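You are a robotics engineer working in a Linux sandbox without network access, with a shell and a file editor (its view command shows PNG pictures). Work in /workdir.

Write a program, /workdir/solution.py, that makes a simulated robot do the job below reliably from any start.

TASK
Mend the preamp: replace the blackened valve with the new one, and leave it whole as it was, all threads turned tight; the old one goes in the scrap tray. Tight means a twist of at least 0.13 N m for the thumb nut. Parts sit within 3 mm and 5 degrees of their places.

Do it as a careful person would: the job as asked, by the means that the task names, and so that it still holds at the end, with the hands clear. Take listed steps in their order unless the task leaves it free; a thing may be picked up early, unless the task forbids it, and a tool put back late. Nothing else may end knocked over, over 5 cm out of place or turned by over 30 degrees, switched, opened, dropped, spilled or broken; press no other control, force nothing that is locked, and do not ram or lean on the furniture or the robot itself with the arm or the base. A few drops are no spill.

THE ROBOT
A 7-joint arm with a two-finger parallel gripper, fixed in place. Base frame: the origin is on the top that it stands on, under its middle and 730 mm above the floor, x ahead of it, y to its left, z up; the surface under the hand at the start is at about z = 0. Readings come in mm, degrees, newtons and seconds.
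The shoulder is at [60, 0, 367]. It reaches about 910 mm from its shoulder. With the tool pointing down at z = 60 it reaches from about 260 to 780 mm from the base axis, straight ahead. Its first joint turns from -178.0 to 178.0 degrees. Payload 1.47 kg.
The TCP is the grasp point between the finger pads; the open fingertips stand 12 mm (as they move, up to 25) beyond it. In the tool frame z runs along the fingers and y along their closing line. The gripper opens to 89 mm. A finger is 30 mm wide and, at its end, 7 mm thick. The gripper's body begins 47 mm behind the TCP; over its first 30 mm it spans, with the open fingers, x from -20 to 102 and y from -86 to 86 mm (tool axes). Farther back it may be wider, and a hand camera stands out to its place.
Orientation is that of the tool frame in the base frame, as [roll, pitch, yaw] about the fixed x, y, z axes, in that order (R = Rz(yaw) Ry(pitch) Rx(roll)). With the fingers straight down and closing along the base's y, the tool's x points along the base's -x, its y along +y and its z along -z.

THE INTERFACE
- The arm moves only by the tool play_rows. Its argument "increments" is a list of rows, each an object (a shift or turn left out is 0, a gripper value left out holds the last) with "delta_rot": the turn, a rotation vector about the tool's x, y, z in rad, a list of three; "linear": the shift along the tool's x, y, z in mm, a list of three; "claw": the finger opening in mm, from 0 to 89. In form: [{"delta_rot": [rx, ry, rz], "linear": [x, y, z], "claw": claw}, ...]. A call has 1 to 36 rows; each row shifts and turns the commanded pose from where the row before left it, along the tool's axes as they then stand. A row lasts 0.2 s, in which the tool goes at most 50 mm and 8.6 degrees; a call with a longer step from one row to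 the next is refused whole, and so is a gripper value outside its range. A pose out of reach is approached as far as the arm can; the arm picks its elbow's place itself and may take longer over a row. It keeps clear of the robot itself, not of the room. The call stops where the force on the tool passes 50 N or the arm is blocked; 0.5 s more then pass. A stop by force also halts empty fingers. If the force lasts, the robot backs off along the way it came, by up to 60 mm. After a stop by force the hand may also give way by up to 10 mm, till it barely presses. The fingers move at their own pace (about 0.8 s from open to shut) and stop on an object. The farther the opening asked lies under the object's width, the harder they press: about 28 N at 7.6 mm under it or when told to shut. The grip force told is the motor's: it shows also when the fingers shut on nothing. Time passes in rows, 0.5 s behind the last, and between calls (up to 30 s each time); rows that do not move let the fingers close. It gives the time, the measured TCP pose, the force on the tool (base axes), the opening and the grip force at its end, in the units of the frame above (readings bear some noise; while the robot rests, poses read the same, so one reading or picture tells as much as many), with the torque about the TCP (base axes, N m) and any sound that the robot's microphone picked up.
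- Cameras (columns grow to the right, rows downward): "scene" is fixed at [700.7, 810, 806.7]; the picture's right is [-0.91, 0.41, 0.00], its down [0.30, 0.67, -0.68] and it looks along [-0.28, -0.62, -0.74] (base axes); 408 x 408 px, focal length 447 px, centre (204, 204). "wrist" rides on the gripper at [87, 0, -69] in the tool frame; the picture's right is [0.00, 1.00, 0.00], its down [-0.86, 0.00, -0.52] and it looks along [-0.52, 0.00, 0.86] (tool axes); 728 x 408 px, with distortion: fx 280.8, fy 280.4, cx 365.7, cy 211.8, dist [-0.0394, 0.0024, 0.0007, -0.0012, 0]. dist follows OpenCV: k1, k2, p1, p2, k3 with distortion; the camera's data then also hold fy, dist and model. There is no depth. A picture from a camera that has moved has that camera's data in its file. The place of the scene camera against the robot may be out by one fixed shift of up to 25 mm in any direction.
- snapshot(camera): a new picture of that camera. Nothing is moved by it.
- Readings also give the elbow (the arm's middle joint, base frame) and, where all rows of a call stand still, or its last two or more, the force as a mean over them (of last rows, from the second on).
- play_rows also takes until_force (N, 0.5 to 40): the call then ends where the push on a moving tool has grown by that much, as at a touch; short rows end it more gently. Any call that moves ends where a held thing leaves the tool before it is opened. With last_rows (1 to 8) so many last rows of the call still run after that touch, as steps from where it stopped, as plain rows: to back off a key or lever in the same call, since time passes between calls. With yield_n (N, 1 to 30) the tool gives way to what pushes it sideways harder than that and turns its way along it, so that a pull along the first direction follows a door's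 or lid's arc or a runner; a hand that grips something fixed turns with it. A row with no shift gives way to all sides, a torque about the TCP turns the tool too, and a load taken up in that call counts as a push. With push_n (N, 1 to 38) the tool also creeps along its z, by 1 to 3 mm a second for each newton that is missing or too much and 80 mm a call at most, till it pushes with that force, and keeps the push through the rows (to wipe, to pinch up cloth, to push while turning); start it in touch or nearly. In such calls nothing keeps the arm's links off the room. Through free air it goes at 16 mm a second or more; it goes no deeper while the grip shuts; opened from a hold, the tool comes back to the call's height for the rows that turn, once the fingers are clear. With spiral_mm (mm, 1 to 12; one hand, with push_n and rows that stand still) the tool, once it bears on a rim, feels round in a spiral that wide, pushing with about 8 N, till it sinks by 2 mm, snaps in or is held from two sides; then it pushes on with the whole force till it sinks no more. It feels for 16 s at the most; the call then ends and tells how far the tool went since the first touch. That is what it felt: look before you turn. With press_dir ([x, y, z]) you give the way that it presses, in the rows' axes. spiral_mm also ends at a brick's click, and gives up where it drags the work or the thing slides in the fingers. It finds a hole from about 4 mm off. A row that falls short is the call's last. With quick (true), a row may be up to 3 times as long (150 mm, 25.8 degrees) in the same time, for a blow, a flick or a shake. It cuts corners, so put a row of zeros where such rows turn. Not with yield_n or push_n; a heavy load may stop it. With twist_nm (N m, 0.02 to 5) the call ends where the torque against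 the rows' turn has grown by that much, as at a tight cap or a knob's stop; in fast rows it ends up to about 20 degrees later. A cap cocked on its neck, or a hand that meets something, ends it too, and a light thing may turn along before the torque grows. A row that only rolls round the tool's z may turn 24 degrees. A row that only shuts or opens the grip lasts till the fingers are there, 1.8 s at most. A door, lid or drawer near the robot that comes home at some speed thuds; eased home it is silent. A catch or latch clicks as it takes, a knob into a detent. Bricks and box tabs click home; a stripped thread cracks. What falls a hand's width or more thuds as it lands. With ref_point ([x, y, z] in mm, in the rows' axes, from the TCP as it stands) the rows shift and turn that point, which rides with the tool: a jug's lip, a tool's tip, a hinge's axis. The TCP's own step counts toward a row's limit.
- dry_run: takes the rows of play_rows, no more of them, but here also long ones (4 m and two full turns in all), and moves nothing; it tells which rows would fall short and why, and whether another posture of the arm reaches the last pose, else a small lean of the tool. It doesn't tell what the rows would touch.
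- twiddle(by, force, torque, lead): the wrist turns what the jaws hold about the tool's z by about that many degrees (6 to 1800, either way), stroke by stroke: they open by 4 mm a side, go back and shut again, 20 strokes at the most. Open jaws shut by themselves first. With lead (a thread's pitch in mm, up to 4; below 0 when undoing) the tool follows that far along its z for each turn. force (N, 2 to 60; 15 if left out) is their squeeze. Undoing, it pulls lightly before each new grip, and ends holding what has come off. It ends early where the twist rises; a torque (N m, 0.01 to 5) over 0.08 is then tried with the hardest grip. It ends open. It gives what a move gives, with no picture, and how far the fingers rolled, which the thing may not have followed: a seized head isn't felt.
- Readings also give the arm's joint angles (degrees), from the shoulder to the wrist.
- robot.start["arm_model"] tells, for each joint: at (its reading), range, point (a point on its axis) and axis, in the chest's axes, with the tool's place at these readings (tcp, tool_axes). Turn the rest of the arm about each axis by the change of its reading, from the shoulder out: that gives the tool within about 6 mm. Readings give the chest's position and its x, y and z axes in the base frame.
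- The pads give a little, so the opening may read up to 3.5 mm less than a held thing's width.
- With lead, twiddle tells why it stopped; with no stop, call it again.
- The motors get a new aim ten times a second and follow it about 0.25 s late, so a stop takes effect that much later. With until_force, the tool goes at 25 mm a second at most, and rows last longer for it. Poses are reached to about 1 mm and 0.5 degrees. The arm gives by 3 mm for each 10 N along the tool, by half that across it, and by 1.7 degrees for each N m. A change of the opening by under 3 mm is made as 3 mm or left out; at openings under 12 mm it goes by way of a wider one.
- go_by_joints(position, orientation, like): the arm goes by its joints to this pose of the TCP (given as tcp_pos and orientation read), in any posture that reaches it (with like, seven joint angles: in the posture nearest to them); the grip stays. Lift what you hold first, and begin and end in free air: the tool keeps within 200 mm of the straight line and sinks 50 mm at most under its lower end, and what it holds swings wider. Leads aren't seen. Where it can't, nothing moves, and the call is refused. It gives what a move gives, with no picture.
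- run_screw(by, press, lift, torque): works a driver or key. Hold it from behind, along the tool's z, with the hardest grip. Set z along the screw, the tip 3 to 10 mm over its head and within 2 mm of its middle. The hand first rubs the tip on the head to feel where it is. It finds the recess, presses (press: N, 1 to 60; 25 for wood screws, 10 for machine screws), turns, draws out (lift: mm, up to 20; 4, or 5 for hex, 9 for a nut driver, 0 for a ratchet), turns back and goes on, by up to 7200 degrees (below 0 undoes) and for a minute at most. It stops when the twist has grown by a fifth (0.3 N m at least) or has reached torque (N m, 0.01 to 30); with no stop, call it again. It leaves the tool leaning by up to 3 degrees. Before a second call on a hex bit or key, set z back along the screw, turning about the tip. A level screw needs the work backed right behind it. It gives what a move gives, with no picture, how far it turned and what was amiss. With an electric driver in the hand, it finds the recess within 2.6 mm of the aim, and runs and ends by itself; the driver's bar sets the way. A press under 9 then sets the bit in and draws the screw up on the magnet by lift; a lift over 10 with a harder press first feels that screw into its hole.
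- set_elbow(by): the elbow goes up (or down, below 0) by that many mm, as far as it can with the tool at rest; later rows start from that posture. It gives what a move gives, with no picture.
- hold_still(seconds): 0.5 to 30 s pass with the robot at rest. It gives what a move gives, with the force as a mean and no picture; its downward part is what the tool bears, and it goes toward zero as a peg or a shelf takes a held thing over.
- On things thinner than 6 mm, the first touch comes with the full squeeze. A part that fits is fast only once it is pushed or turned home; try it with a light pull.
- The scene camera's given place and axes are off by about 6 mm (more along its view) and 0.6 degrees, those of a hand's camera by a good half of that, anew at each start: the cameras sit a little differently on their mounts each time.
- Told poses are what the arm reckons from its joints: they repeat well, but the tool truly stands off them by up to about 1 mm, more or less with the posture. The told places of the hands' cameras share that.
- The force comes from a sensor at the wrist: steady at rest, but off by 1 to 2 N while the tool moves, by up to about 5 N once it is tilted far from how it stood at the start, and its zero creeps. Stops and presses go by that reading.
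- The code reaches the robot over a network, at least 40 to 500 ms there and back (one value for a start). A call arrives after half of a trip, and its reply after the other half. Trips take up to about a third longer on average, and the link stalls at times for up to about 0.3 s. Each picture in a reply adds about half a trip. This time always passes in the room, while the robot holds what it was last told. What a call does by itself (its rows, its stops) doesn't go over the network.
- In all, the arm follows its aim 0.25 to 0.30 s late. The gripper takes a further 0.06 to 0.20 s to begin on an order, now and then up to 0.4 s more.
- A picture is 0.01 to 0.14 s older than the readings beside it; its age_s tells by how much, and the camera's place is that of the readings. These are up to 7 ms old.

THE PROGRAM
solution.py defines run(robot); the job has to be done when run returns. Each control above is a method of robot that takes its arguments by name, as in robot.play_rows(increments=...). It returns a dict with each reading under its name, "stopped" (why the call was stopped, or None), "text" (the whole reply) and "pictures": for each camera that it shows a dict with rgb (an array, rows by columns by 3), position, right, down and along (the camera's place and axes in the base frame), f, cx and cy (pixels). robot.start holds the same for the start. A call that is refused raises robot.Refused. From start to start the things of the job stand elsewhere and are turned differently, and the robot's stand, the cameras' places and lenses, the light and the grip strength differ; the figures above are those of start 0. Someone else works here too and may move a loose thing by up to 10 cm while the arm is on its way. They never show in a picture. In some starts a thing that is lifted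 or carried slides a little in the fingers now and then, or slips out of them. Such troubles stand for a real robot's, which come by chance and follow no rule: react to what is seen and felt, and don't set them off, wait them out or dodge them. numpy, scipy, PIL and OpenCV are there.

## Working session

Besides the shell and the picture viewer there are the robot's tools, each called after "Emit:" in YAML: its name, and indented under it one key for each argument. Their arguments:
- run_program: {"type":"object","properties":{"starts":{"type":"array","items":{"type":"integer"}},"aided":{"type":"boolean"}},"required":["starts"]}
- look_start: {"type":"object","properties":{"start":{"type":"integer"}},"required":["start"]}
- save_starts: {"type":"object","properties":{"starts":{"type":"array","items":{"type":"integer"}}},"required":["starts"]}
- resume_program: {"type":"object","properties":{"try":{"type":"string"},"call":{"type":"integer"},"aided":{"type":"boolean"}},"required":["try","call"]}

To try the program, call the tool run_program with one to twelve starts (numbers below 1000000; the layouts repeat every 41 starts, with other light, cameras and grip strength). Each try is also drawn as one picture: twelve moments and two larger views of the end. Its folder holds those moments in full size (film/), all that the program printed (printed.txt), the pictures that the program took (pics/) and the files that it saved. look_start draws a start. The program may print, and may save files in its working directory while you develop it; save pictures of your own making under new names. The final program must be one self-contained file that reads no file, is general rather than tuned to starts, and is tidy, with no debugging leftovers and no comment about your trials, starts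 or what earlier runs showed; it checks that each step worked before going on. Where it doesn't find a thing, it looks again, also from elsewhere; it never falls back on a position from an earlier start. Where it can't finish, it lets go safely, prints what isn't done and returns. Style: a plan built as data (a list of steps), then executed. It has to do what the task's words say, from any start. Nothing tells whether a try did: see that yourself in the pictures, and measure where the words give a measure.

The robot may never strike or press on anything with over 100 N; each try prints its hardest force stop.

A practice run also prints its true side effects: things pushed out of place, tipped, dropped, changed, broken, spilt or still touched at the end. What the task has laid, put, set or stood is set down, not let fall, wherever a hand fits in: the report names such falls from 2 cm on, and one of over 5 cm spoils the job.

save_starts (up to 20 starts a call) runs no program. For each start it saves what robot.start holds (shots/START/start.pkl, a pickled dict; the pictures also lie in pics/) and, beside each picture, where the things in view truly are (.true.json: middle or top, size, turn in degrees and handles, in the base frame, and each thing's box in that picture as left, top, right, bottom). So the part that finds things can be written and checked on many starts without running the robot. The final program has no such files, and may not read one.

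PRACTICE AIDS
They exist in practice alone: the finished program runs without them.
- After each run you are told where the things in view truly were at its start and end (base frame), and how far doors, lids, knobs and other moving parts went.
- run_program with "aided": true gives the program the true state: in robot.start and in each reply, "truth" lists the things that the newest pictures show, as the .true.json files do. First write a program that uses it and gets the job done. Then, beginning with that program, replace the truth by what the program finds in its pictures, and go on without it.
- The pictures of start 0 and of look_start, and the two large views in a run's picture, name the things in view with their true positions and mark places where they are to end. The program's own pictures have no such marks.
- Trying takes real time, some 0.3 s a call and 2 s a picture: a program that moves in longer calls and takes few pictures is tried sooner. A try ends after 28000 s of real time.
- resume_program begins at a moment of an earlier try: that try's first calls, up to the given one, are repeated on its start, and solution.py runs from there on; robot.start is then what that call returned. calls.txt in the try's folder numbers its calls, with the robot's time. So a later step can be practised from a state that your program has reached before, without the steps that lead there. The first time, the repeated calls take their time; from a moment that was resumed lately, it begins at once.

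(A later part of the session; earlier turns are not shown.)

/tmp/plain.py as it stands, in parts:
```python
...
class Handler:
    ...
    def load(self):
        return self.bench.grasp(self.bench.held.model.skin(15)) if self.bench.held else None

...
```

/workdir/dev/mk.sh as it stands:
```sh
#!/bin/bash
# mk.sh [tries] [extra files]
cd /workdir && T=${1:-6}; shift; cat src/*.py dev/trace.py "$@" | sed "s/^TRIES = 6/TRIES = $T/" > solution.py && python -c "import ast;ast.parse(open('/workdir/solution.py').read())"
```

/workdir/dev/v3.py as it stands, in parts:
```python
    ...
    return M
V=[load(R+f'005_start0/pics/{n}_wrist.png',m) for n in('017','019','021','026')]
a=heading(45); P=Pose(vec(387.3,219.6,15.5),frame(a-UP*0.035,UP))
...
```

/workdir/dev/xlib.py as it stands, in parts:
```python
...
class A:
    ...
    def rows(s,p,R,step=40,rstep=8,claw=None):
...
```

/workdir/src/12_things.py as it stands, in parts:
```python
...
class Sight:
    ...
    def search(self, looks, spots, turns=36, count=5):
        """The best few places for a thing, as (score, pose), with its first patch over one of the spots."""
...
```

```bash
cd /workdir && cat src/30_hand.py
```

```text
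# ------------------------------------------------------------------- handling

HOVER, CRUISE, WRIST_RADIUS = 45.0, 230.0, 50.0
AROUND = np.arange(0, 360, 15.0)

# Rounds of views over the bench: bearing from the mat's, radius, lean and height.
SURVEYS = (((25, 420, 30, 390), (5, 570, 20, 390), (-15, 420, 30, 390), (5, 380, 5, 390)),
           ((-10, 640, 25, 330), (25, 640, 25, 330), (45, 430, 15, 390), (-35, 430, 15, 390)))


def grips_from_above(height, azimuths):
    return [(0.0, Pose(UP * height, downward(angle))) for angle in azimuths]


def low_grips(part, stations, azimuths, leans, rolls):
    """Grips, at some stations along a low part's x, with which the hand just clears the bench."""
    hands = np.vstack([hand_skin(gap) for gap in (part.width, part.opening)])
    grips = []
    for station, angle, lean, roll in product(stations, azimuths, leans, rolls):
        axes = turn("z", angle) @ turn("x", roll) @ downward(0, lean)
        pose = Pose(vec(station, 0, 0) - axes @ vec(-6 * np.sign(lean), 0, 15), axes)
        skew = 0 if part.posture is NUT_FLAT else wrap(2 * angle) / 2
        cost = (skew / 25) ** 2 + (roll / 12) ** 2 + ((station - stations[0]) / 35) ** 2 + abs(lean - leans[0]) / 60
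        grips.append((cost, pose.raised(2.5 - pose(hands)[:, 2].min())))
    return grips


class Handler:
    """Looking, travelling, picking up and setting down."""

    def __init__(self, robot):
        self.arm, self.bench = Arm(robot), Bench()
        self.chain = self.arm.chain
        self.headed_for, self.shunned = self.arm.aim, []
        self.bearing = self.mat_bearing(View(robot.start["pictures"]["scene"]))

    # Looking

    def look(self):
        view = self.arm.look()
        if self.bench.held:
            view.blinds.append((self.bench.held.model, view.tool @ self.bench.grasp))
        return view

    def mat_bearing(self, view):
        """The bearing of the cutting mat, round which the job lies; None if the view doesn't show it."""
        points = view.at_height(np.argwhere(green_pixels(view))[:, ::-1], 0.0)
        points = points[self.chain.radius(points) < 950]
        return self.chain.bearing(np.median(points, 0)) if len(points) > 1000 else None

    def view_from_above(self, bearing, radius, lean, height):
        pose = Pose(self.chain.foot + heading(bearing) * radius + UP * height, downward(bearing, lean))
        self.arm.swing(pose, self.chain.solve([pose])[0][0])
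        return self.look()

    def survey(self):
        """Find all loose things and map the bench, from as many places as that takes."""
        arm, bench = self.arm, self.bench
        arm.go(self.chain.overhead(arm.aim, 330), claw=None if bench.held else 0)
        start = self.chain.bearing(arm.aim.p)
        for offset in (0, -60, 60, -120, 120):
            if self.bearing is None:
                self.bearing = self.mat_bearing(self.view_from_above(np.clip(start + offset, -170, 170), 430, 30, 390))
        if self.bearing is None:
            raise Failed("the cutting mat is not to be seen")
        span = np.arange(-1000, 1000, 6)
        spots = grid(span, span, 0)
        spots = spots[(np.abs(self.chain.radius(spots) - 605) < 345) &
                      (unit(spots - self.chain.foot) @ heading(self.bearing + 5) > 0.25)]
        views, unseen = [], bench.loose()
        for places in SURVEYS:
            views += [self.view_from_above(self.bearing + offset, *place) for offset, *place in places]
            bench.wood = wood_hues(views)
            if bench.wood is None:
                continue
            sight = Sight(views, bench.wood)
            unseen = [part for part in unseen if not (part.pose and bench.confirm(part, sight, spots))]
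            if bench.tray not in unseen:
                bench.note_scrapped(sight)
            if all([self.hunt(part, sight, spots) for part in bench.loose() if part.missed]):
                bench.ground = Ground(sight, bench.things(), bench.ground)
                return
        self.bearing = None if bench.wood is None else self.bearing
        raise Failed("can't find the " + ", the ".join(part.name for part in bench.loose() if part.missed))

    def hunt(self, part, sight, spots):
        """Find a missing part by its colours; one that may have fallen, by close looks at its likely places."""
        bench, last = self.bench, (part.pose, part.posture)
        if not (part.width and bench.ground):
            return bench.spot(part, sight, spots)
        likely = [(place @ posture.offset, posture)
                  for posture, place in bench.sightings(part, part.postures, sight, spots)[:3]]
        for (part.pose, part.posture), sides in zip([last, *likely], (5, 2, 2, 2)):
            if self.look_around(part, sides):
                return True
        part.pose, part.posture = last
        return False

    def look_around(self, part, sides):
        """Look closely, from some sides, round the place where a part is thought to be; tell whether it is there."""
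        centre = part.pose.p * (1, 1, 0) + UP * DECK
        poses = [Pose(centre, downward(self.chain.bearing(centre) + angle, lean)).backed(CRUISE - 20)
                 for angle, lean in ((0, 0), (90, 15), (-90, 15), (150, 0), (-150, 0), (0, 30), (180, 30))]
        for index in np.flatnonzero(self.rate(poses, self.arm.gap, self.load(), way=0 * UP) < np.inf)[:sides]:
            self.travel(poses[index])
            if self.bench.confirm(part, Sight([self.look()], self.bench.wood)):
                return True
        return False

    def confirm(self, part, view):
        if not self.bench.confirm(part, Sight([view], self.bench.wood)):
            part.missed = True
            raise Failed(f"the {part.name} isn't where it was")

    def inspect(self, part):
        """Look down on a loose part, past whatever is held, bring its pose up to date and return the sight."""
        arm, bench = self.arm, self.bench
        skin = part.pose(part.model.skin(20))
        turns = list(product(np.arange(-150, 181, 30), (0, 25)))
        middle, facing = part.pose(part.model.middle), azimuth(arm.aim.R[:, 0])
        poses = [Pose(middle, downward(facing + angle, lean)).backed(CRUISE - 20) for angle, lean in turns]
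        hidden = [sum(model.hides(other.local(pose(arm.camera.p)), other.local(skin)).mean()
                      for model, other in bench.things([part, bench.tray])) for pose in poses]
        costs = self.rate(poses, arm.gap, self.load(), way=0 * UP) + np.abs(turns) @ (0.002, 0.015) + 3 * vec(*hidden)
        self.travel(poses[costs.argmin()])
        view = self.look()
        self.confirm(part, view)
        return Sight([view], bench.wood)

    def check_grasp(self, view, height=None):
        """Bring the held part's place in the jaws up to date, at the height that it is felt to have; it may slide."""
        bench, axes = self.bench, view.tool.R
        held, slides, slack = view.tool @ bench.grasp, (0, 4, -4, 8, -8), IN_JAWS
        if height is not None:
            held, slack = held.raised(height - held.p[2]), slack * (1, 1, 0.01, 1, 1, 1)
        pose, match = fit([view], bench.held.model, held, slack, axes=axes)
        if match < 0.85:
            shifts = sorted(product(slides, (0,), slides if height is None else (0,)), key=np.linalg.norm)[1:]
            slid = best_fit([view], bench.held.model, [held.shifted(axes @ shift) for shift in shifts], slack, axes)
            pose, match = slid if slid[1] > match + 0.1 else (pose, match)
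        if match < 0.45:
            raise Failed(f"the {bench.held.name} doesn't sit well in the jaws")
        bench.grasp = view.tool.inv() @ pose

    def check_held(self):
        """Make sure that what should be in the jaws still is."""
        part = self.bench.held
        if part and (self.arm.gap < part.width - 6 or self.arm.lost):
            part.lay(self.arm.pose @ self.bench.grasp)
            part.missed, self.bench.held = True, None
            raise Failed(f"the {part.name} slipped out of the jaws")

    # Travelling

    def clearance(self, poses, gap, load=None, but=()):
        """For each tool pose, how far the hand and its load (points in the tool frame) are from obstacles."""
        hand = hand_skin(gap)
        skin = hand if load is None else np.vstack([hand, load])
        points = np.array([pose(skin) for pose in poses])
        gaps = [self.bench.distance(points, but), 10 * points[:, :len(hand), 2]]
        rims = np.vstack([pose(model.rims) for model, pose in self.bench.things(but)] + [-1000 * UP])
        rims = np.array([pose.local(rims) for pose in poses])
        return np.hstack(gaps + [solid.distance(rims) for solid in hand_bulk(gap)]).min(1)

    def rate(self, poses, gap, load=None, but=(), way=None):
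        """What it costs to come down to each tool pose: much near obstacles and limits, endless beyond them."""
        joints, ease = self.chain.solve(poses)
        costs, able = np.full(len(poses), np.inf), np.flatnonzero(ease > 0.08)
        if len(able):
            near = [poses[i] for i in able]
            hover = [pose.backed(HOVER) if way is None else pose.shifted(way) for pose in near]
            high = [self.chain.overhead(pose, CRUISE) for pose in hover]
            between = [Pose((a.p + b.p) / 2, a.R) for a, b in zip(hover, high)]
            wrists = self.chain.wrists(near, joints[able])
            room = np.min([self.clearance(stage, gap, load, but) for stage in (near, hover, between, high)] +
                          [self.bench.distance(wrists) - WRIST_RADIUS, wrists[:, 2] - WRIST_RADIUS], 0)
            ease = np.min([ease[able], self.chain.solve(hover)[1], self.chain.solve(high)[1]], 0)
            cost = 3 * np.maximum(1 - room / 22, 0) ** 2 + 3 * np.maximum(1 - ease / 0.6, 0) ** 2
            cost += np.abs(joints[able] - self.arm.joints).max(1) / 1000
            for bad in self.shunned:
                cost += [2 * (np.linalg.norm(pose.p - bad.p) < 40 and np.linalg.norm(pose.R - bad.R) < 0.4)
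                         for pose in hover]
            costs[able] = np.where((room > 2.4) & (ease > 0.08), cost, np.inf)
        return costs

    def load(self):
        return self.bench.grasp(self.bench.held.model.skin(15)) if self.bench.held else None

    def travel(self, goal, claw=None):
        """Go to a pose by way of a height at which nothing is in the way."""
        arm, chain = self.arm, self.chain
        self.headed_for, gap = goal, max(arm.gap, claw or 0)
        for height in (CRUISE - 50, CRUISE, 310, 390):
            start, end = chain.overhead(arm.aim, height), chain.overhead(goal, height)
            first = chain.descend(start.p[None], start.R[None], arm.joints[None])[0][0]
            last = chain.solve([end])[0][0]
            places, axes, _ = chain.forward(np.linspace(first, last, 24))
            if self.clearance(list(map(Pose, places, axes)), gap, self.load()).min() > 30:
                break
        if start.p[2] > arm.aim.p[2]:
            self.go(start)
        try:
            arm.swing(end, last)
        finally:
            self.check_held()
        if claw and abs(claw - arm.gap) > 2:
            arm.grip(claw)
        if np.linalg.norm(goal.p - end.p) > 0 and self.touch(goal, force=10, step=5):
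            raise Failed("the hand met something on its way down")

    def go(self, *goals, **options):
        try:
            self.arm.go(*goals, **options)
        finally:
            self.check_held()

    def touch(self, goal, force=3.0, step=2.0):
        touched = self.arm.touch(goal, force, step)
        self.check_held()
        return touched

    # Picking up

    def approach(self, part, grips, also=0, limit=np.inf):
        """Hover over the best of some grips on a part, and return it; None if none of them will do.

        grips are (cost, tool pose) in the part's level frame, or in its home if it is fitted.
        The part is looked at from there, and followed if it isn't where it was.
        """
        bench = self.bench
        watched = bench.preamp if part.fitted else part

        def frame_now():
            return bench.home(part) if part.fitted else part.place

        for _ in range(4):
            before, posture = frame_now(), part.posture
            poses = [before @ grip for _, grip in grips]
            costs = np.array([cost for cost, _ in grips]) + self.rate(poses, part.opening, but=[watched]) + also
            if costs.min() >= limit:
                return None
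            grip = grips[costs.argmin()][1]
            self.travel((before @ grip).backed(HOVER), claw=part.opening)
            self.confirm(watched, self.look())
            after = frame_now()
            if part.posture is not posture:
                raise Failed(f"the {part.name} doesn't lie as it did")
            if np.linalg.norm(after.p - before.p) < 12 and abs(wrap(after.yaw - before.yaw)) < 10:
                return after @ grip
            if not part.fitted:
                self.inspect(part)
        raise Failed(f"the {part.name} keeps moving")

    def come_down(self, part, grip):
        """Go from a hover to the grip on a part."""
        self.go(grip.backed(HOVER - 12))
        if self.touch(grip, force=6, step=4):
            self.go(grip.backed(HOVER))
            raise Failed(f"the fingers met something at the {part.name}")

    def shut_on(self, part):
        self.arm.grip(0)
        askew = 4 * (part.posture in (LYING, NUT_ON_EDGE) and not part.fitted)
        if not -5 < self.arm.gap - part.width < 3.5 + askew:
            raise Failed(f"the jaws missed the {part.name}")

    def close_on(self, part, grip):
        self.come_down(part, grip)
        self.shut_on(part)

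    def hold(self, part, pose):
        """Note that a part, which was at a pose, is now held, centred and squared by the jaws."""
        grasp = self.arm.pose.inv() @ pose
        axis = grasp.R[:, 2]
        waist = grasp.p + axis * ((vec(0, 0, 15) - grasp.p) @ axis)
        square = frame(axis * (1, 0, 1), grasp.R[:, 0]) @ grasp.R.T
        self.bench.held = part
        self.bench.grasp = Pose(waist * (1, 0, 1) + square @ (grasp.p - waist), square @ grasp.R)
        self.bench.set_fitted(part, False)

    def pick_up(self, part, grips, also=0, limit=np.inf):
        """Pick up a loose part; tell whether any of the grips would do."""
        grip = self.approach(part, grips, also, limit)
        if grip is None:
            return False
        self.close_on(part, grip)
        self.hold(part, part.pose)
        self.go(grip.raised(10), step=5)
        self.go(grip.backed(HOVER))
        return True

    def seize(self, part):
        """Pick up a loose part in any way."""
        leans = (0, 18, -18, 35, -35, 50, 62)
        skews = [end + skew for end in (0, 180) for skew in range(-45, 46, 15)]
        if part.posture is NUT_FLAT:
            grips = [(cost + abs(aside) / 15, grip @ Pose(vec(aside, 0, 0)))
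                     for cost, grip in low_grips(part, (0,), AROUND, leans, (0,)) for aside in (0, 9)
                     if not aside or grip.tilt > 179]
        elif part.posture is NUT_ON_EDGE:
            grips = [(2 * cost, grip @ Pose(vec(8 * (grip.tilt > 179), 0, 0)))
                     for cost, grip in low_grips(part, (0,), skews[1:6] + skews[8:13], (62, 56, 50, 0), (0,))]
        elif part.posture is GUARD_FLAT:
            grips = low_grips(part, (0, 25, -25, 45, -45, 65, -65), (0, 180), leans, (0,))
        elif part.posture is STANDING:
            grips = [(abs(lean) / 40, Pose(UP * 48, downward(angle, lean)).backed(18))
                     for angle, lean in product(AROUND, leans[:5])]
        else:
            grips = low_grips(part, (42, 10), skews, leans, (0, 10, -10, 20, -20))
        costs, poses = vec(*(cost for cost, _ in grips)), [part.place @ grip for _, grip in grips]
        wide, narrow = ((costs + self.rate(poses, part.width + spare, but=[part])).min() for spare in (WIDE, NARROW))
        part.spare_opening = NARROW if narrow + 0.9 < wide else WIDE
        try:
            if not self.pick_up(part, grips):
                if part.posture in (LYING, NUT_FLAT, NUT_ON_EDGE):
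                    self.draw_clear(part)
                raise Failed(f"the {part.name} lay out of reach")
        finally:
            part.spare_opening = WIDE

    def draw_clear(self, part):
        """Pinch a nut where there is room, or a lying valve at its two ends, and move it a little into the open."""
        arm = self.arm
        middle, angles, part.spare_opening = vec(0, 0, 9), AROUND, WIDE
        if part.posture is LYING:
            middle, angles, part.spare_opening = vec(25, 0, 5), (90, -90), 89 - part.width
        grips = [(abs(aside) / 10, Pose(middle + aside * heading(angle), downward(angle, lean)).backed(19)
                  .raised(abs(lean) / 4)) for aside, angle, lean in product((0, 6, -6, 12), angles, (0, -8, -15, 15))]
        grip = self.approach(part, grips)
        if grip:
            ways = circle(45, 0, 12)
            skins = part.pose(part.model.skin(10)) + ways[:, None]
            self.come_down(part, grip)
            arm.grip(part.opening - 25)
            arm.touch(grip.shifted(ways[self.bench.distance(skins, but=[part]).min(1).argmax()]), force=5)
            part.pose = part.pose.shifted(arm.aim.p - grip.p)
            arm.grip(part.opening)
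            arm.go(arm.aim.backed(HOVER))

    def fetch(self, part, grips, also=0):
        """Pick up a loose part by one of some grips; if it lies badly for all of them, first lay it elsewhere."""
        costs = np.array([cost for cost, _ in grips]) + also
        if self.pick_up(part, grips, also, limit=costs.min() + 2):
            return
        self.seize(part)
        self.put_aside(grips[costs.argmin()][1])
        if not self.pick_up(part, grips, also):
            raise Failed(f"the {part.name} lies out of reach")

    # Setting down

    def resting(self, spot, axes, floor=0.0):
        """The tool pose with these axes at which the held part just rests on a floor, with its middle over a spot."""
        load = self.load() @ axes.T
        middle = (load.min(0) + load.max(0)) / 2
        return Pose(vec(spot[0] - middle[0], spot[1] - middle[1], floor - load[:, 2].min()), axes)

    def free_places(self, turns):
        """Costs and tool poses, each with one of these axes, that set the held part on bare bench, the best first."""
        bench, opening = self.bench, self.bench.held.opening
        span = np.arange(-900, 900, 18)
        spots = grid(span, span, 0)
        spots = spots[(bench.ground.room_at(spots) > 20) & (np.abs(self.chain.radius(spots) - 490) < 180)]
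        fingers = grid((-15, 15), (-opening / 2 - 8, opening / 2 + 8), 20)
        ways = np.linspace(self.arm.aim.p * (1, 1, 0), spots, 24)
        over_things = np.maximum(bench.distance(ways + UP * 5) < 12, 0.12).mean(0)
        carrying, places = over_things * np.linalg.norm(ways[-1] - ways[0], axis=1) / 120, []
        for axes in turns:
            over = self.resting(0 * UP, axes)
            feet = spots[:, None] + over(np.vstack([self.load()[::3], fingers])) * (1, 1, 0) + UP * 5
            room = np.minimum(bench.ground.room_at(feet), bench.distance(feet)).min(1)
            costs = 4 * np.maximum(1 - room / 40, 0) ** 2 + carrying
            if bench.new in bench.loose():
                costs += np.maximum(1 - np.linalg.norm(feet - bench.new.pose.p, axis=2).min(1) / 130, 0)
            places += [(cost, over.shifted(spot)) for cost, spot in zip(costs[room > 6], spots[room > 6])]
        return sorted(places, key=lambda entry: entry[0])

    def best_place(self, turns, posture, next_grip):
        """The free place that is easiest to set the held part on, and to take it from by a next grip."""
        part, places, best = self.bench.held, self.free_places(turns), (np.inf, None)
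        for first in range(0, len(places), 200):
            costs, poses = zip(*places[first:first + 200])
            if costs[0] + 0.4 > best[0]:
                break
            costs = costs + self.rate(poses, part.opening, self.load(), way=UP * HOVER)
            if next_grip:
                costs += self.rate([posture.place(pose @ self.bench.grasp) @ next_grip for pose in poses], part.opening)
            best = min(best, (costs.min(), poses[costs.argmin()]), key=lambda entry: entry[0])
        if np.isinf(best[0]):
            raise Failed(f"there is no room to set the {part.name} down")
        return best[1]

    def release(self):
        """Let go of the held part where it rests, and draw back from it."""
        arm, bench = self.arm, self.bench
        self.go(arm.aim.raised(0.5))
        part, bench.held = bench.held, None
        part.lay(arm.pose @ bench.grasp)
        arm.grip(part.opening)
        arm.go(arm.aim.backed(HOVER), step=15)

    def set_down(self, goal):
        """Lower the held part from above a tool pose till it rests, and let go of it."""
        if self.touch(goal.raised(9), force=5, step=5) or not self.touch(goal.raised(-9)):
            self.go(goal.raised(HOVER))
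            raise Failed(f"the {self.bench.held.name} doesn't come to rest where it should")
        self.release()

    def put_aside(self, next_grip=None):
        """Set whatever is held on the bare bench, if need be where a next grip on it is easy."""
        bench, part = self.bench, self.bench.held
        if not part:
            return
        posture, axes = part.postures[0], bench.grasp.R.T
        if part.posture is NUT_ON_EDGE:
            # Tipped by some 60 degrees from how it was gripped, it settles on its face.
            axes = downward(0, 0 if abs(bench.grasp.R[2, 2]) > 0.4 else 62)
        elif STANDING in part.postures:
            if -bench.grasp.R[2, 2] > np.cos(np.radians(45)):
                posture = STANDING
            else:
                axes = frame(vec(1, 0, 0), UP) @ frame(bench.grasp.R[:, 2], -UP).T
        self.set_on_bench(axes, posture, next_grip)

    def set_on_bench(self, axes, posture, next_grip):
        """Set the held part on a bare place, in a posture, with the tool's axes turned about the upright as suits."""
        bench, part = self.bench, self.bench.held
        goal = self.best_place([turn("z", angle) @ axes for angle in AROUND], posture, next_grip)
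        self.travel(goal.raised(HOVER))
        harmless = (*BENCH, "shaded mat") + ("black",) * (part is bench.guard)
        like, seen = Sight([self.look()], bench.wood).each(harmless, goal(self.load()) * (1, 1, 0))
        if (seen - like).sum() > 0.5 * seen.sum() + 3:
            raise Failed(f"the place for the {part.name} isn't free")
        self.set_down(goal)
```

```bash
cd /workdir && awk '$1>=362 && $1<=420' runs/057_start237/calls.txt | cut -c1-60 | awk '{printf "%s | ", $0} NR%5==0{print ""}'; echo; ls runs/057_start237/pics | grep png | tr '\n' ' ' | sed 's/_wrist.png//g'; echo; sed -n 1,80p dev/util.py | grep -n "def " 
```

```text
362 580.5 s hold_still | 363 580.6 s snapshot | 364 582.1 s play_rows | 365 584.3 s play_rows | 366 585.4 s hold_still | 
367 585.5 s snapshot | 368 586.4 s play_rows | 369 587.2 s play_rows | 370 590.0 s play_rows | 371 590.9 s play_rows | 
372 592.1 s play_rows | 373 593.4 s play_rows | 374 594.5 s play_rows | 375 596.5 s go_by_joints | 376 597.7 s play_rows | 
377 602.8 s play_rows | 378 603.9 s hold_still | 379 604.0 s snapshot | 380 605.5 s play_rows | 381 607.9 s play_rows | 
382 609.2 s play_rows | 383 610.5 s play_rows | 384 611.5 s play_rows | 385 613.0 s play_rows | 386 616.1 s go_by_joints | 
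387 617.6 s play_rows | 388 620.2 s play_rows | 389 622.2 s play_rows | 390 625.7 s go_by_joints | 391 626.8 s hold_still | 
392 627.0 s snapshot | 393 629.4 s go_by_joints | 394 630.5 s hold_still | 395 630.6 s snapshot | 396 633.0 s go_by_joints | 
397 634.1 s hold_still | 398 634.3 s snapshot | 399 636.6 s go_by_joints | 400 637.7 s hold_still | 401 637.9 s snapshot | 
402 643.3 s go_by_joints | 403 644.5 s play_rows | 404 650.6 s play_rows | 405 651.7 s hold_still | 406 651.8 s snapshot | 
407 653.9 s play_rows | 408 656.4 s play_rows | 409 657.6 s play_rows | 410 658.7 s play_rows | 411 660.5 s play_rows | 
412 662.5 s play_rows | 413 664.0 s play_rows | 414 666.6 s play_rows | 415 668.0 s play_rows | 416 671.3 s go_by_joints | 
417 672.4 s hold_still | 418 672.5 s snapshot | 419 674.3 s go_by_joints | 420 675.5 s hold_still | 
000_scene.png 000 005 008 012 015 020 025 029 034 040 052 059 121 132 188 200 212 224 230 241 253 256 261 268 275 285 291 301 312 320 325 328 331 334 339 348 352 358 365 370 374 397 408 412 425 438 441 444 448 453 466 469 472 475 478 481 484 487 491 494 497 500 503 506 509 512 516 519 524 527 530 533 536 539 543 546 549 552 555 558 561 564 567 571 574 577 582 585 588 591 594 597 601 604 607 610 613 616 619 622 625 629 632 635 640 643 646 649 652 655 659 662 665 668 671 674 677 680 683 686 690 693 
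3:def source(): return ''.join(open(f).read() for f in sorted(glob.glob('/workdir/src/*.py')))
6:def load(png,mount,gap=89,camt=None):
11:def overlay(v,items,sc=3,crop=None,others=()):
26:def tile(ims,cols,out='/workdir/dev/t.png',size=None):
33:def collected(folder):
43:def dimfit(build,D0,groups,free,spans=(6,5,4,3,2,2,1.5,1.5),prior=2):
47:    def setx(x):
56:        def res(x):
67:def runviews(folder):
78:def rebuild(folder,n=None):
```

```bash
cd /workdir && python - <<'E'
import cv2, json, numpy as np
ims=[]
for n in ('425','438','441','453','466','475'):
    im=cv2.imread(f'runs/057_start237/pics/{n}_wrist.png'); j=json.load(open(f'runs/057_start237/pics/{n}_wrist.json'))
    print(n, np.round(j['position']))
    cv2.putText(im,n,(5,25),0,0.8,(0,255,255),2); ims.append(im)
cv2.imwrite('dev/t.png',np.vstack([np.hstack(ims[i:i+2]) for i in (0,2,4)]))
E
```

```text
425 [375. 491. 142.]
438 [370. 340. 494.]
441 [615. 292. 485.]
453 [418. 491. 158.]
466 [369. 340. 494.]
475 [468. 213. 467.]
```

View /workdir/dev/t.png

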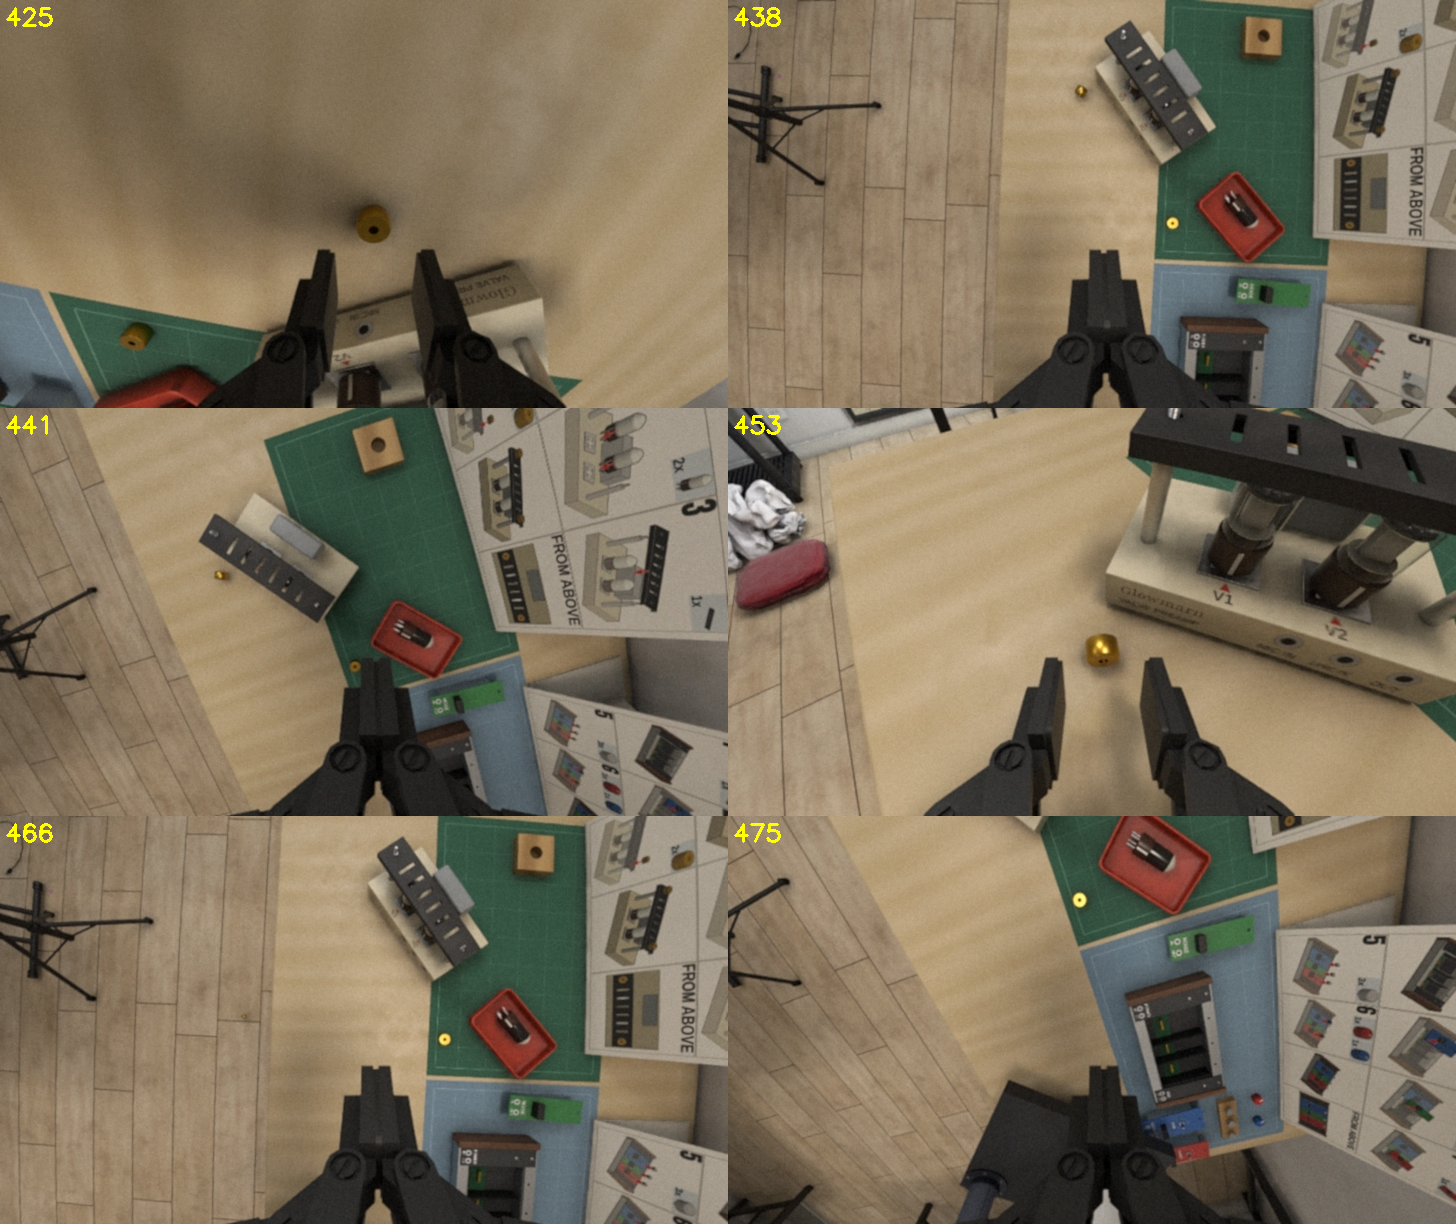

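```bash
cd /workdir && cp solution.py dev/final_057.py && dev/mk.sh && wc -l solution.py && cat dev/ctx
```

```text
2226 solution.py
#!/bin/bash
# ctx run start pattern before after [nth]
grep -v 'search\|^$' /workdir/runs/$1_start$2/trace.txt | grep -B$4 -A$5 -m${6:-1} "$3" | tail -n $(($4+$5+1)) | sed -e 's/stopped in row \([0-9]*\): the force on the tool changed.*/touch@\1/' -e "s/{'until_force': \([0-9.]*\)}/uf\1/" -e 's/, /,/g' -e 's/  */ /g' -e 's/; the commanded pose is now the measured one//' | uniq | cut -c1-${W:-150}
```

Emit:
run_program:
  starts: [237]
  aided: false

```text
start 237: the program ran to its end; ended at 861 s after 539 calls; force stops 0; side effects: none; picture: runs/058_start237/film.png
truly, at the start (base frame, mm): valve preamp middle [580.0, 415.0, 58.0], turned -98.0 degrees; valve guard middle [562.0, 417.0, 100.0], turned -98.0 degrees; valve middle [566.0, 447.0, 61.0], turned -98.0 degrees; valve middle [680.0, 229.0, 15.0], turned -74.0 degrees; thumb nut middle [573.0, 499.0, 112.0], turned -98.0 degrees; thumb nut middle [551.0, 336.0, 112.0], turned -98.0 degrees; blackened valve middle [558.0, 388.0, 61.0], turned -98.0 degrees; scrap tray top [543.0, 163.0, 4.0], turned -2.0 degrees; scrap tray middle [543.0, 163.0, 13.0], turned -2.0 degrees; noise module middle [495.0, 33.0, 26.0], turned -138.0 degrees
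truly, at the end (base frame, mm): valve preamp middle [572.0, 415.0, 58.0], turned -97.0 degrees; valve guard middle [555.0, 417.0, 100.0], turned -97.0 degrees; valve middle [558.0, 447.0, 61.0], turned -97.0 degrees; valve middle [551.0, 388.0, 61.0], turned -97.0 degrees; thumb nut middle [565.0, 498.0, 112.0], turned -100.0 degrees; thumb nut middle [544.0, 336.0, 112.0], turned 136.0 degrees; blackened valve middle [547.0, 169.0, 19.0], turned 173.0 degrees; scrap tray top [543.0, 163.0, 4.0], turned -2.0 degrees; valve block middle [786.0, 367.0, 10.0], turned -135.0 degrees; scrap tray middle [543.0, 163.0, 13.0], turned -2.0 degrees
The preamp is mended.
```

```bash
cd /workdir && python - <<'E'
import glob,re,collections
stats=collections.defaultdict(lambda:[0,0]); rows=[]
for f in sorted(glob.glob('runs/*/trace.txt')):
    run=f.split('/')[1]
    if int(run[:3])<36: continue
    L=open(f).read().splitlines()
    for i,l in enumerate(L):
        m=re.match(r'\s+hold \[(.*?)\] \[(.*?)\]',l)
        if not m: continue
        prev=next(x for x in reversed(L[:i]) if x.startswith('#') and 'gap' in x)
        gap=float(re.search(r'gap ([\d.]+)',prev).group(1))
        seen=next((x for x in reversed(L[:i]) if x.startswith('   seen')),'')
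        if 'nut' not in seen or 'shut_on' not in prev: continue
        # posture from the part's height
        z=float(re.search(r'\[(.*?)\]',seen).group(1).split()[2]) if '[' in seen else -1
        kind='edge' if 5<z<13 else 'flat'
        out='kept'
        for x in L[i+1:]:
            if 'slipped' in x: out='lost'; break
            if 'release' in x or x.startswith('==') or x.startswith('   hold'): break
        stats[kind][0]+=1; stats[kind][1]+=out=='lost'
        if kind=='edge': rows.append((run,gap,m.group(1),m.group(2),out))
print(dict(stats))
for r in rows: print(*r)
E
grep -n "NUT_ON_EDGE\s*=\|NUT_FLAT\s*=" -A2 src/12_things.py; grep -n "def nut_model" -A8 src/12_things.py
```

```text
{'flat': [283, 24], 'edge': [43, 1]}
044_start71 20.0 -15.19   0.    11.78  0.05 28.09  0.1  kept
044_start74 20.0 -14.35  -0.    13.04 -0.04 33.93 -0.06 kept
045_start104 20.0 -14.67   0.    14.16  0.1  40.18  0.16 kept
046_start111 20.1 -1.77  0.   18.69 165.02  89.62 -14.98 lost
046_start111 20.1 -14.03   0.    18.5  -19.31  89.67 -19.31 kept
046_start113 20.0 -14.6   -0.    18.74 -14.81  89.61 -14.81 kept
046_start113 20.0 -14.07   0.    18.38  0.68 89.43  0.68 kept
046_start114 20.0 -14.54   0.    19.11 -62.94  89.85 -62.94 kept
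046_start114 20.0 -1.15 -0.   18.93 175.56  89.77  -4.44 kept
051_start149 20.0 -1.49 -0.   18.38   18.57   89.69 -161.43 kept
051_start149 20.0 -1.58  0.   18.32 -179.98   89.8     0.02 kept
051_start150 20.0 -0.82 -0.   18.79 164.78  89.63 -15.22 kept
051_start150 20.0 -8.27  0.   23.26 -179.95   28.63    0.1  kept
051_start150 20.0 -1.67  0.   18.39 179.42  89.68  -0.58 kept
051_start151 19.9 -8.63  0.   23.04 -179.95   28.28    0.1  kept
051_start151 19.9 -0.96  0.   18.29 169.46  89.99 -10.54 kept
051_start151 19.9 -8.43  0.   23.   179.95  28.06  -0.11 kept
051_start151 19.9 -0.97 -0.   18.4    61.62   89.89 -118.38 kept
052_start152 19.8 -1.16 -0.   18.75 -165.11   89.57   14.89 kept
052_start152 19.8 -14.56   0.    12.16  0.05 27.97  0.11 kept
052_start154 20.0 -1.42  0.   18.37    0.04   89.81 -179.96 kept
052_start154 20.0 -9.1  -0.   23.45 -179.92   28.61    0.16 kept
052_start154 19.6 -1.8   0.   18.17  -0.93  89.95 179.07 kept
052_start155 20.0 -1.16 -0.   18.02 110.77  89.79 -69.23 kept
052_start155 20.0 -13.93   0.    18.13 32.46 89.66 32.46 kept
052_start155 20.0 -1.1  -0.   17.76 156.44  89.76 -23.56 kept
052_start156 20.0 -1.73  0.   18.16 -179.12   89.69    0.88 kept
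052_start156 20.0 -8.66  0.   23.4  -179.88   28.23    0.26 kept
052_start156 19.5 -1.3 -0.  18.6  -0.42  89.87 179.58 kept
052_start182 20.0 -7.48 -0.   23.29 179.96  34.32  -0.06 kept
052_start182 20.0 -1.27  0.   18.5  -165.99   89.58   14.01 kept
052_start182 20.0 -1.51 -0.   18.25 179.54  89.26  -0.46 kept
053_start153 19.9 -1.66 -0.   18.12 -179.27   89.98    0.73 kept
053_start153 19.9 -1.6  -0.   18.39 156.85  89.74 -23.15 kept
053_start157 19.7 -1.78 -0.   18.18 -136.74   89.71   43.26 kept
053_start158 20.2 -1.63  0.   18.2  146.12  89.64 -33.88 kept
053_start158 20.2 -1.44  0.   18.58 -140.7    89.84   39.3  kept
053_start159 19.9 -1.8   0.   19.15 127.92  89.87 -52.08 kept
053_start159 19.9 -1.58 -0.   18.25 117.56  89.89 -62.44 kept
053_start160 20.0 -1.74  0.   18.19 177.71  89.96  -2.29 kept
053_start160 20.0 -1.07  0.   18.62 -153.71   89.78   26.29 kept
053_start182 20.0 -1.39 -0.   18.03 -158.98   89.72   21.02 kept
053_start182 20.0 -1.52  0.   17.94 167.57  89.53 -12.43 kept
206:NUT_FLAT = Posture([(("brass",), 1, circle(6.2, NUT_HEIGHT, 8)),
207-                    (("brass",), -0.7, circle(15, NUT_HEIGHT - 3, 12)),
208-                    (BENCH, 0.5, circle(24, NUT_HEIGHT / 2, 12))], Pose(0 * UP), ROUND_ON_BENCH, 1, (0,))
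209:NUT_ON_EDGE = Posture(NUT_FLAT.looks, Pose(vec(-NUT_HEIGHT / 2, 0, NUT_RADIUS), frame(vec(1, 0, 0), UP)),
210-                      ROLLED_OVER, 1, (0, 30, -30, 60, -60, 90))
211-STANDING = Posture([(("black", "glass", "steel"), 1, circle(7, PIN + VALVE_TOP - 3, 8)),
12:def nut_model():
13-    """A thumb nut, from the middle of its underside."""
14-    return (Model().ring(0, 0, NUT_HEIGHT, NUT_RADIUS).ring(0, 0, 0.1, NUT_RADIUS).ring(0, 0, NUT_HEIGHT, 2.57, 10)
15-            .drum(0, 0, 0, NUT_HEIGHT, NUT_RADIUS).outline(0, 0, 0, NUT_HEIGHT, NUT_RADIUS, 4))
16-
17-
18-def guard_model():
19-    """The guard, from the middle of its top."""
20-    model = Model().oblong(-96, 96, -22, 22, 0, 6).box(-96, 96, -22, 22, -GUARD_HEIGHT, 0)
```

```bash
cd /workdir && cat src/*.py > solution.py && cmp solution.py dev/final_057.py && cmp solution.py runs/055_start205/solution.py && echo identical && wc -l solution.py
```

```text
identical
2146 solution.py
```

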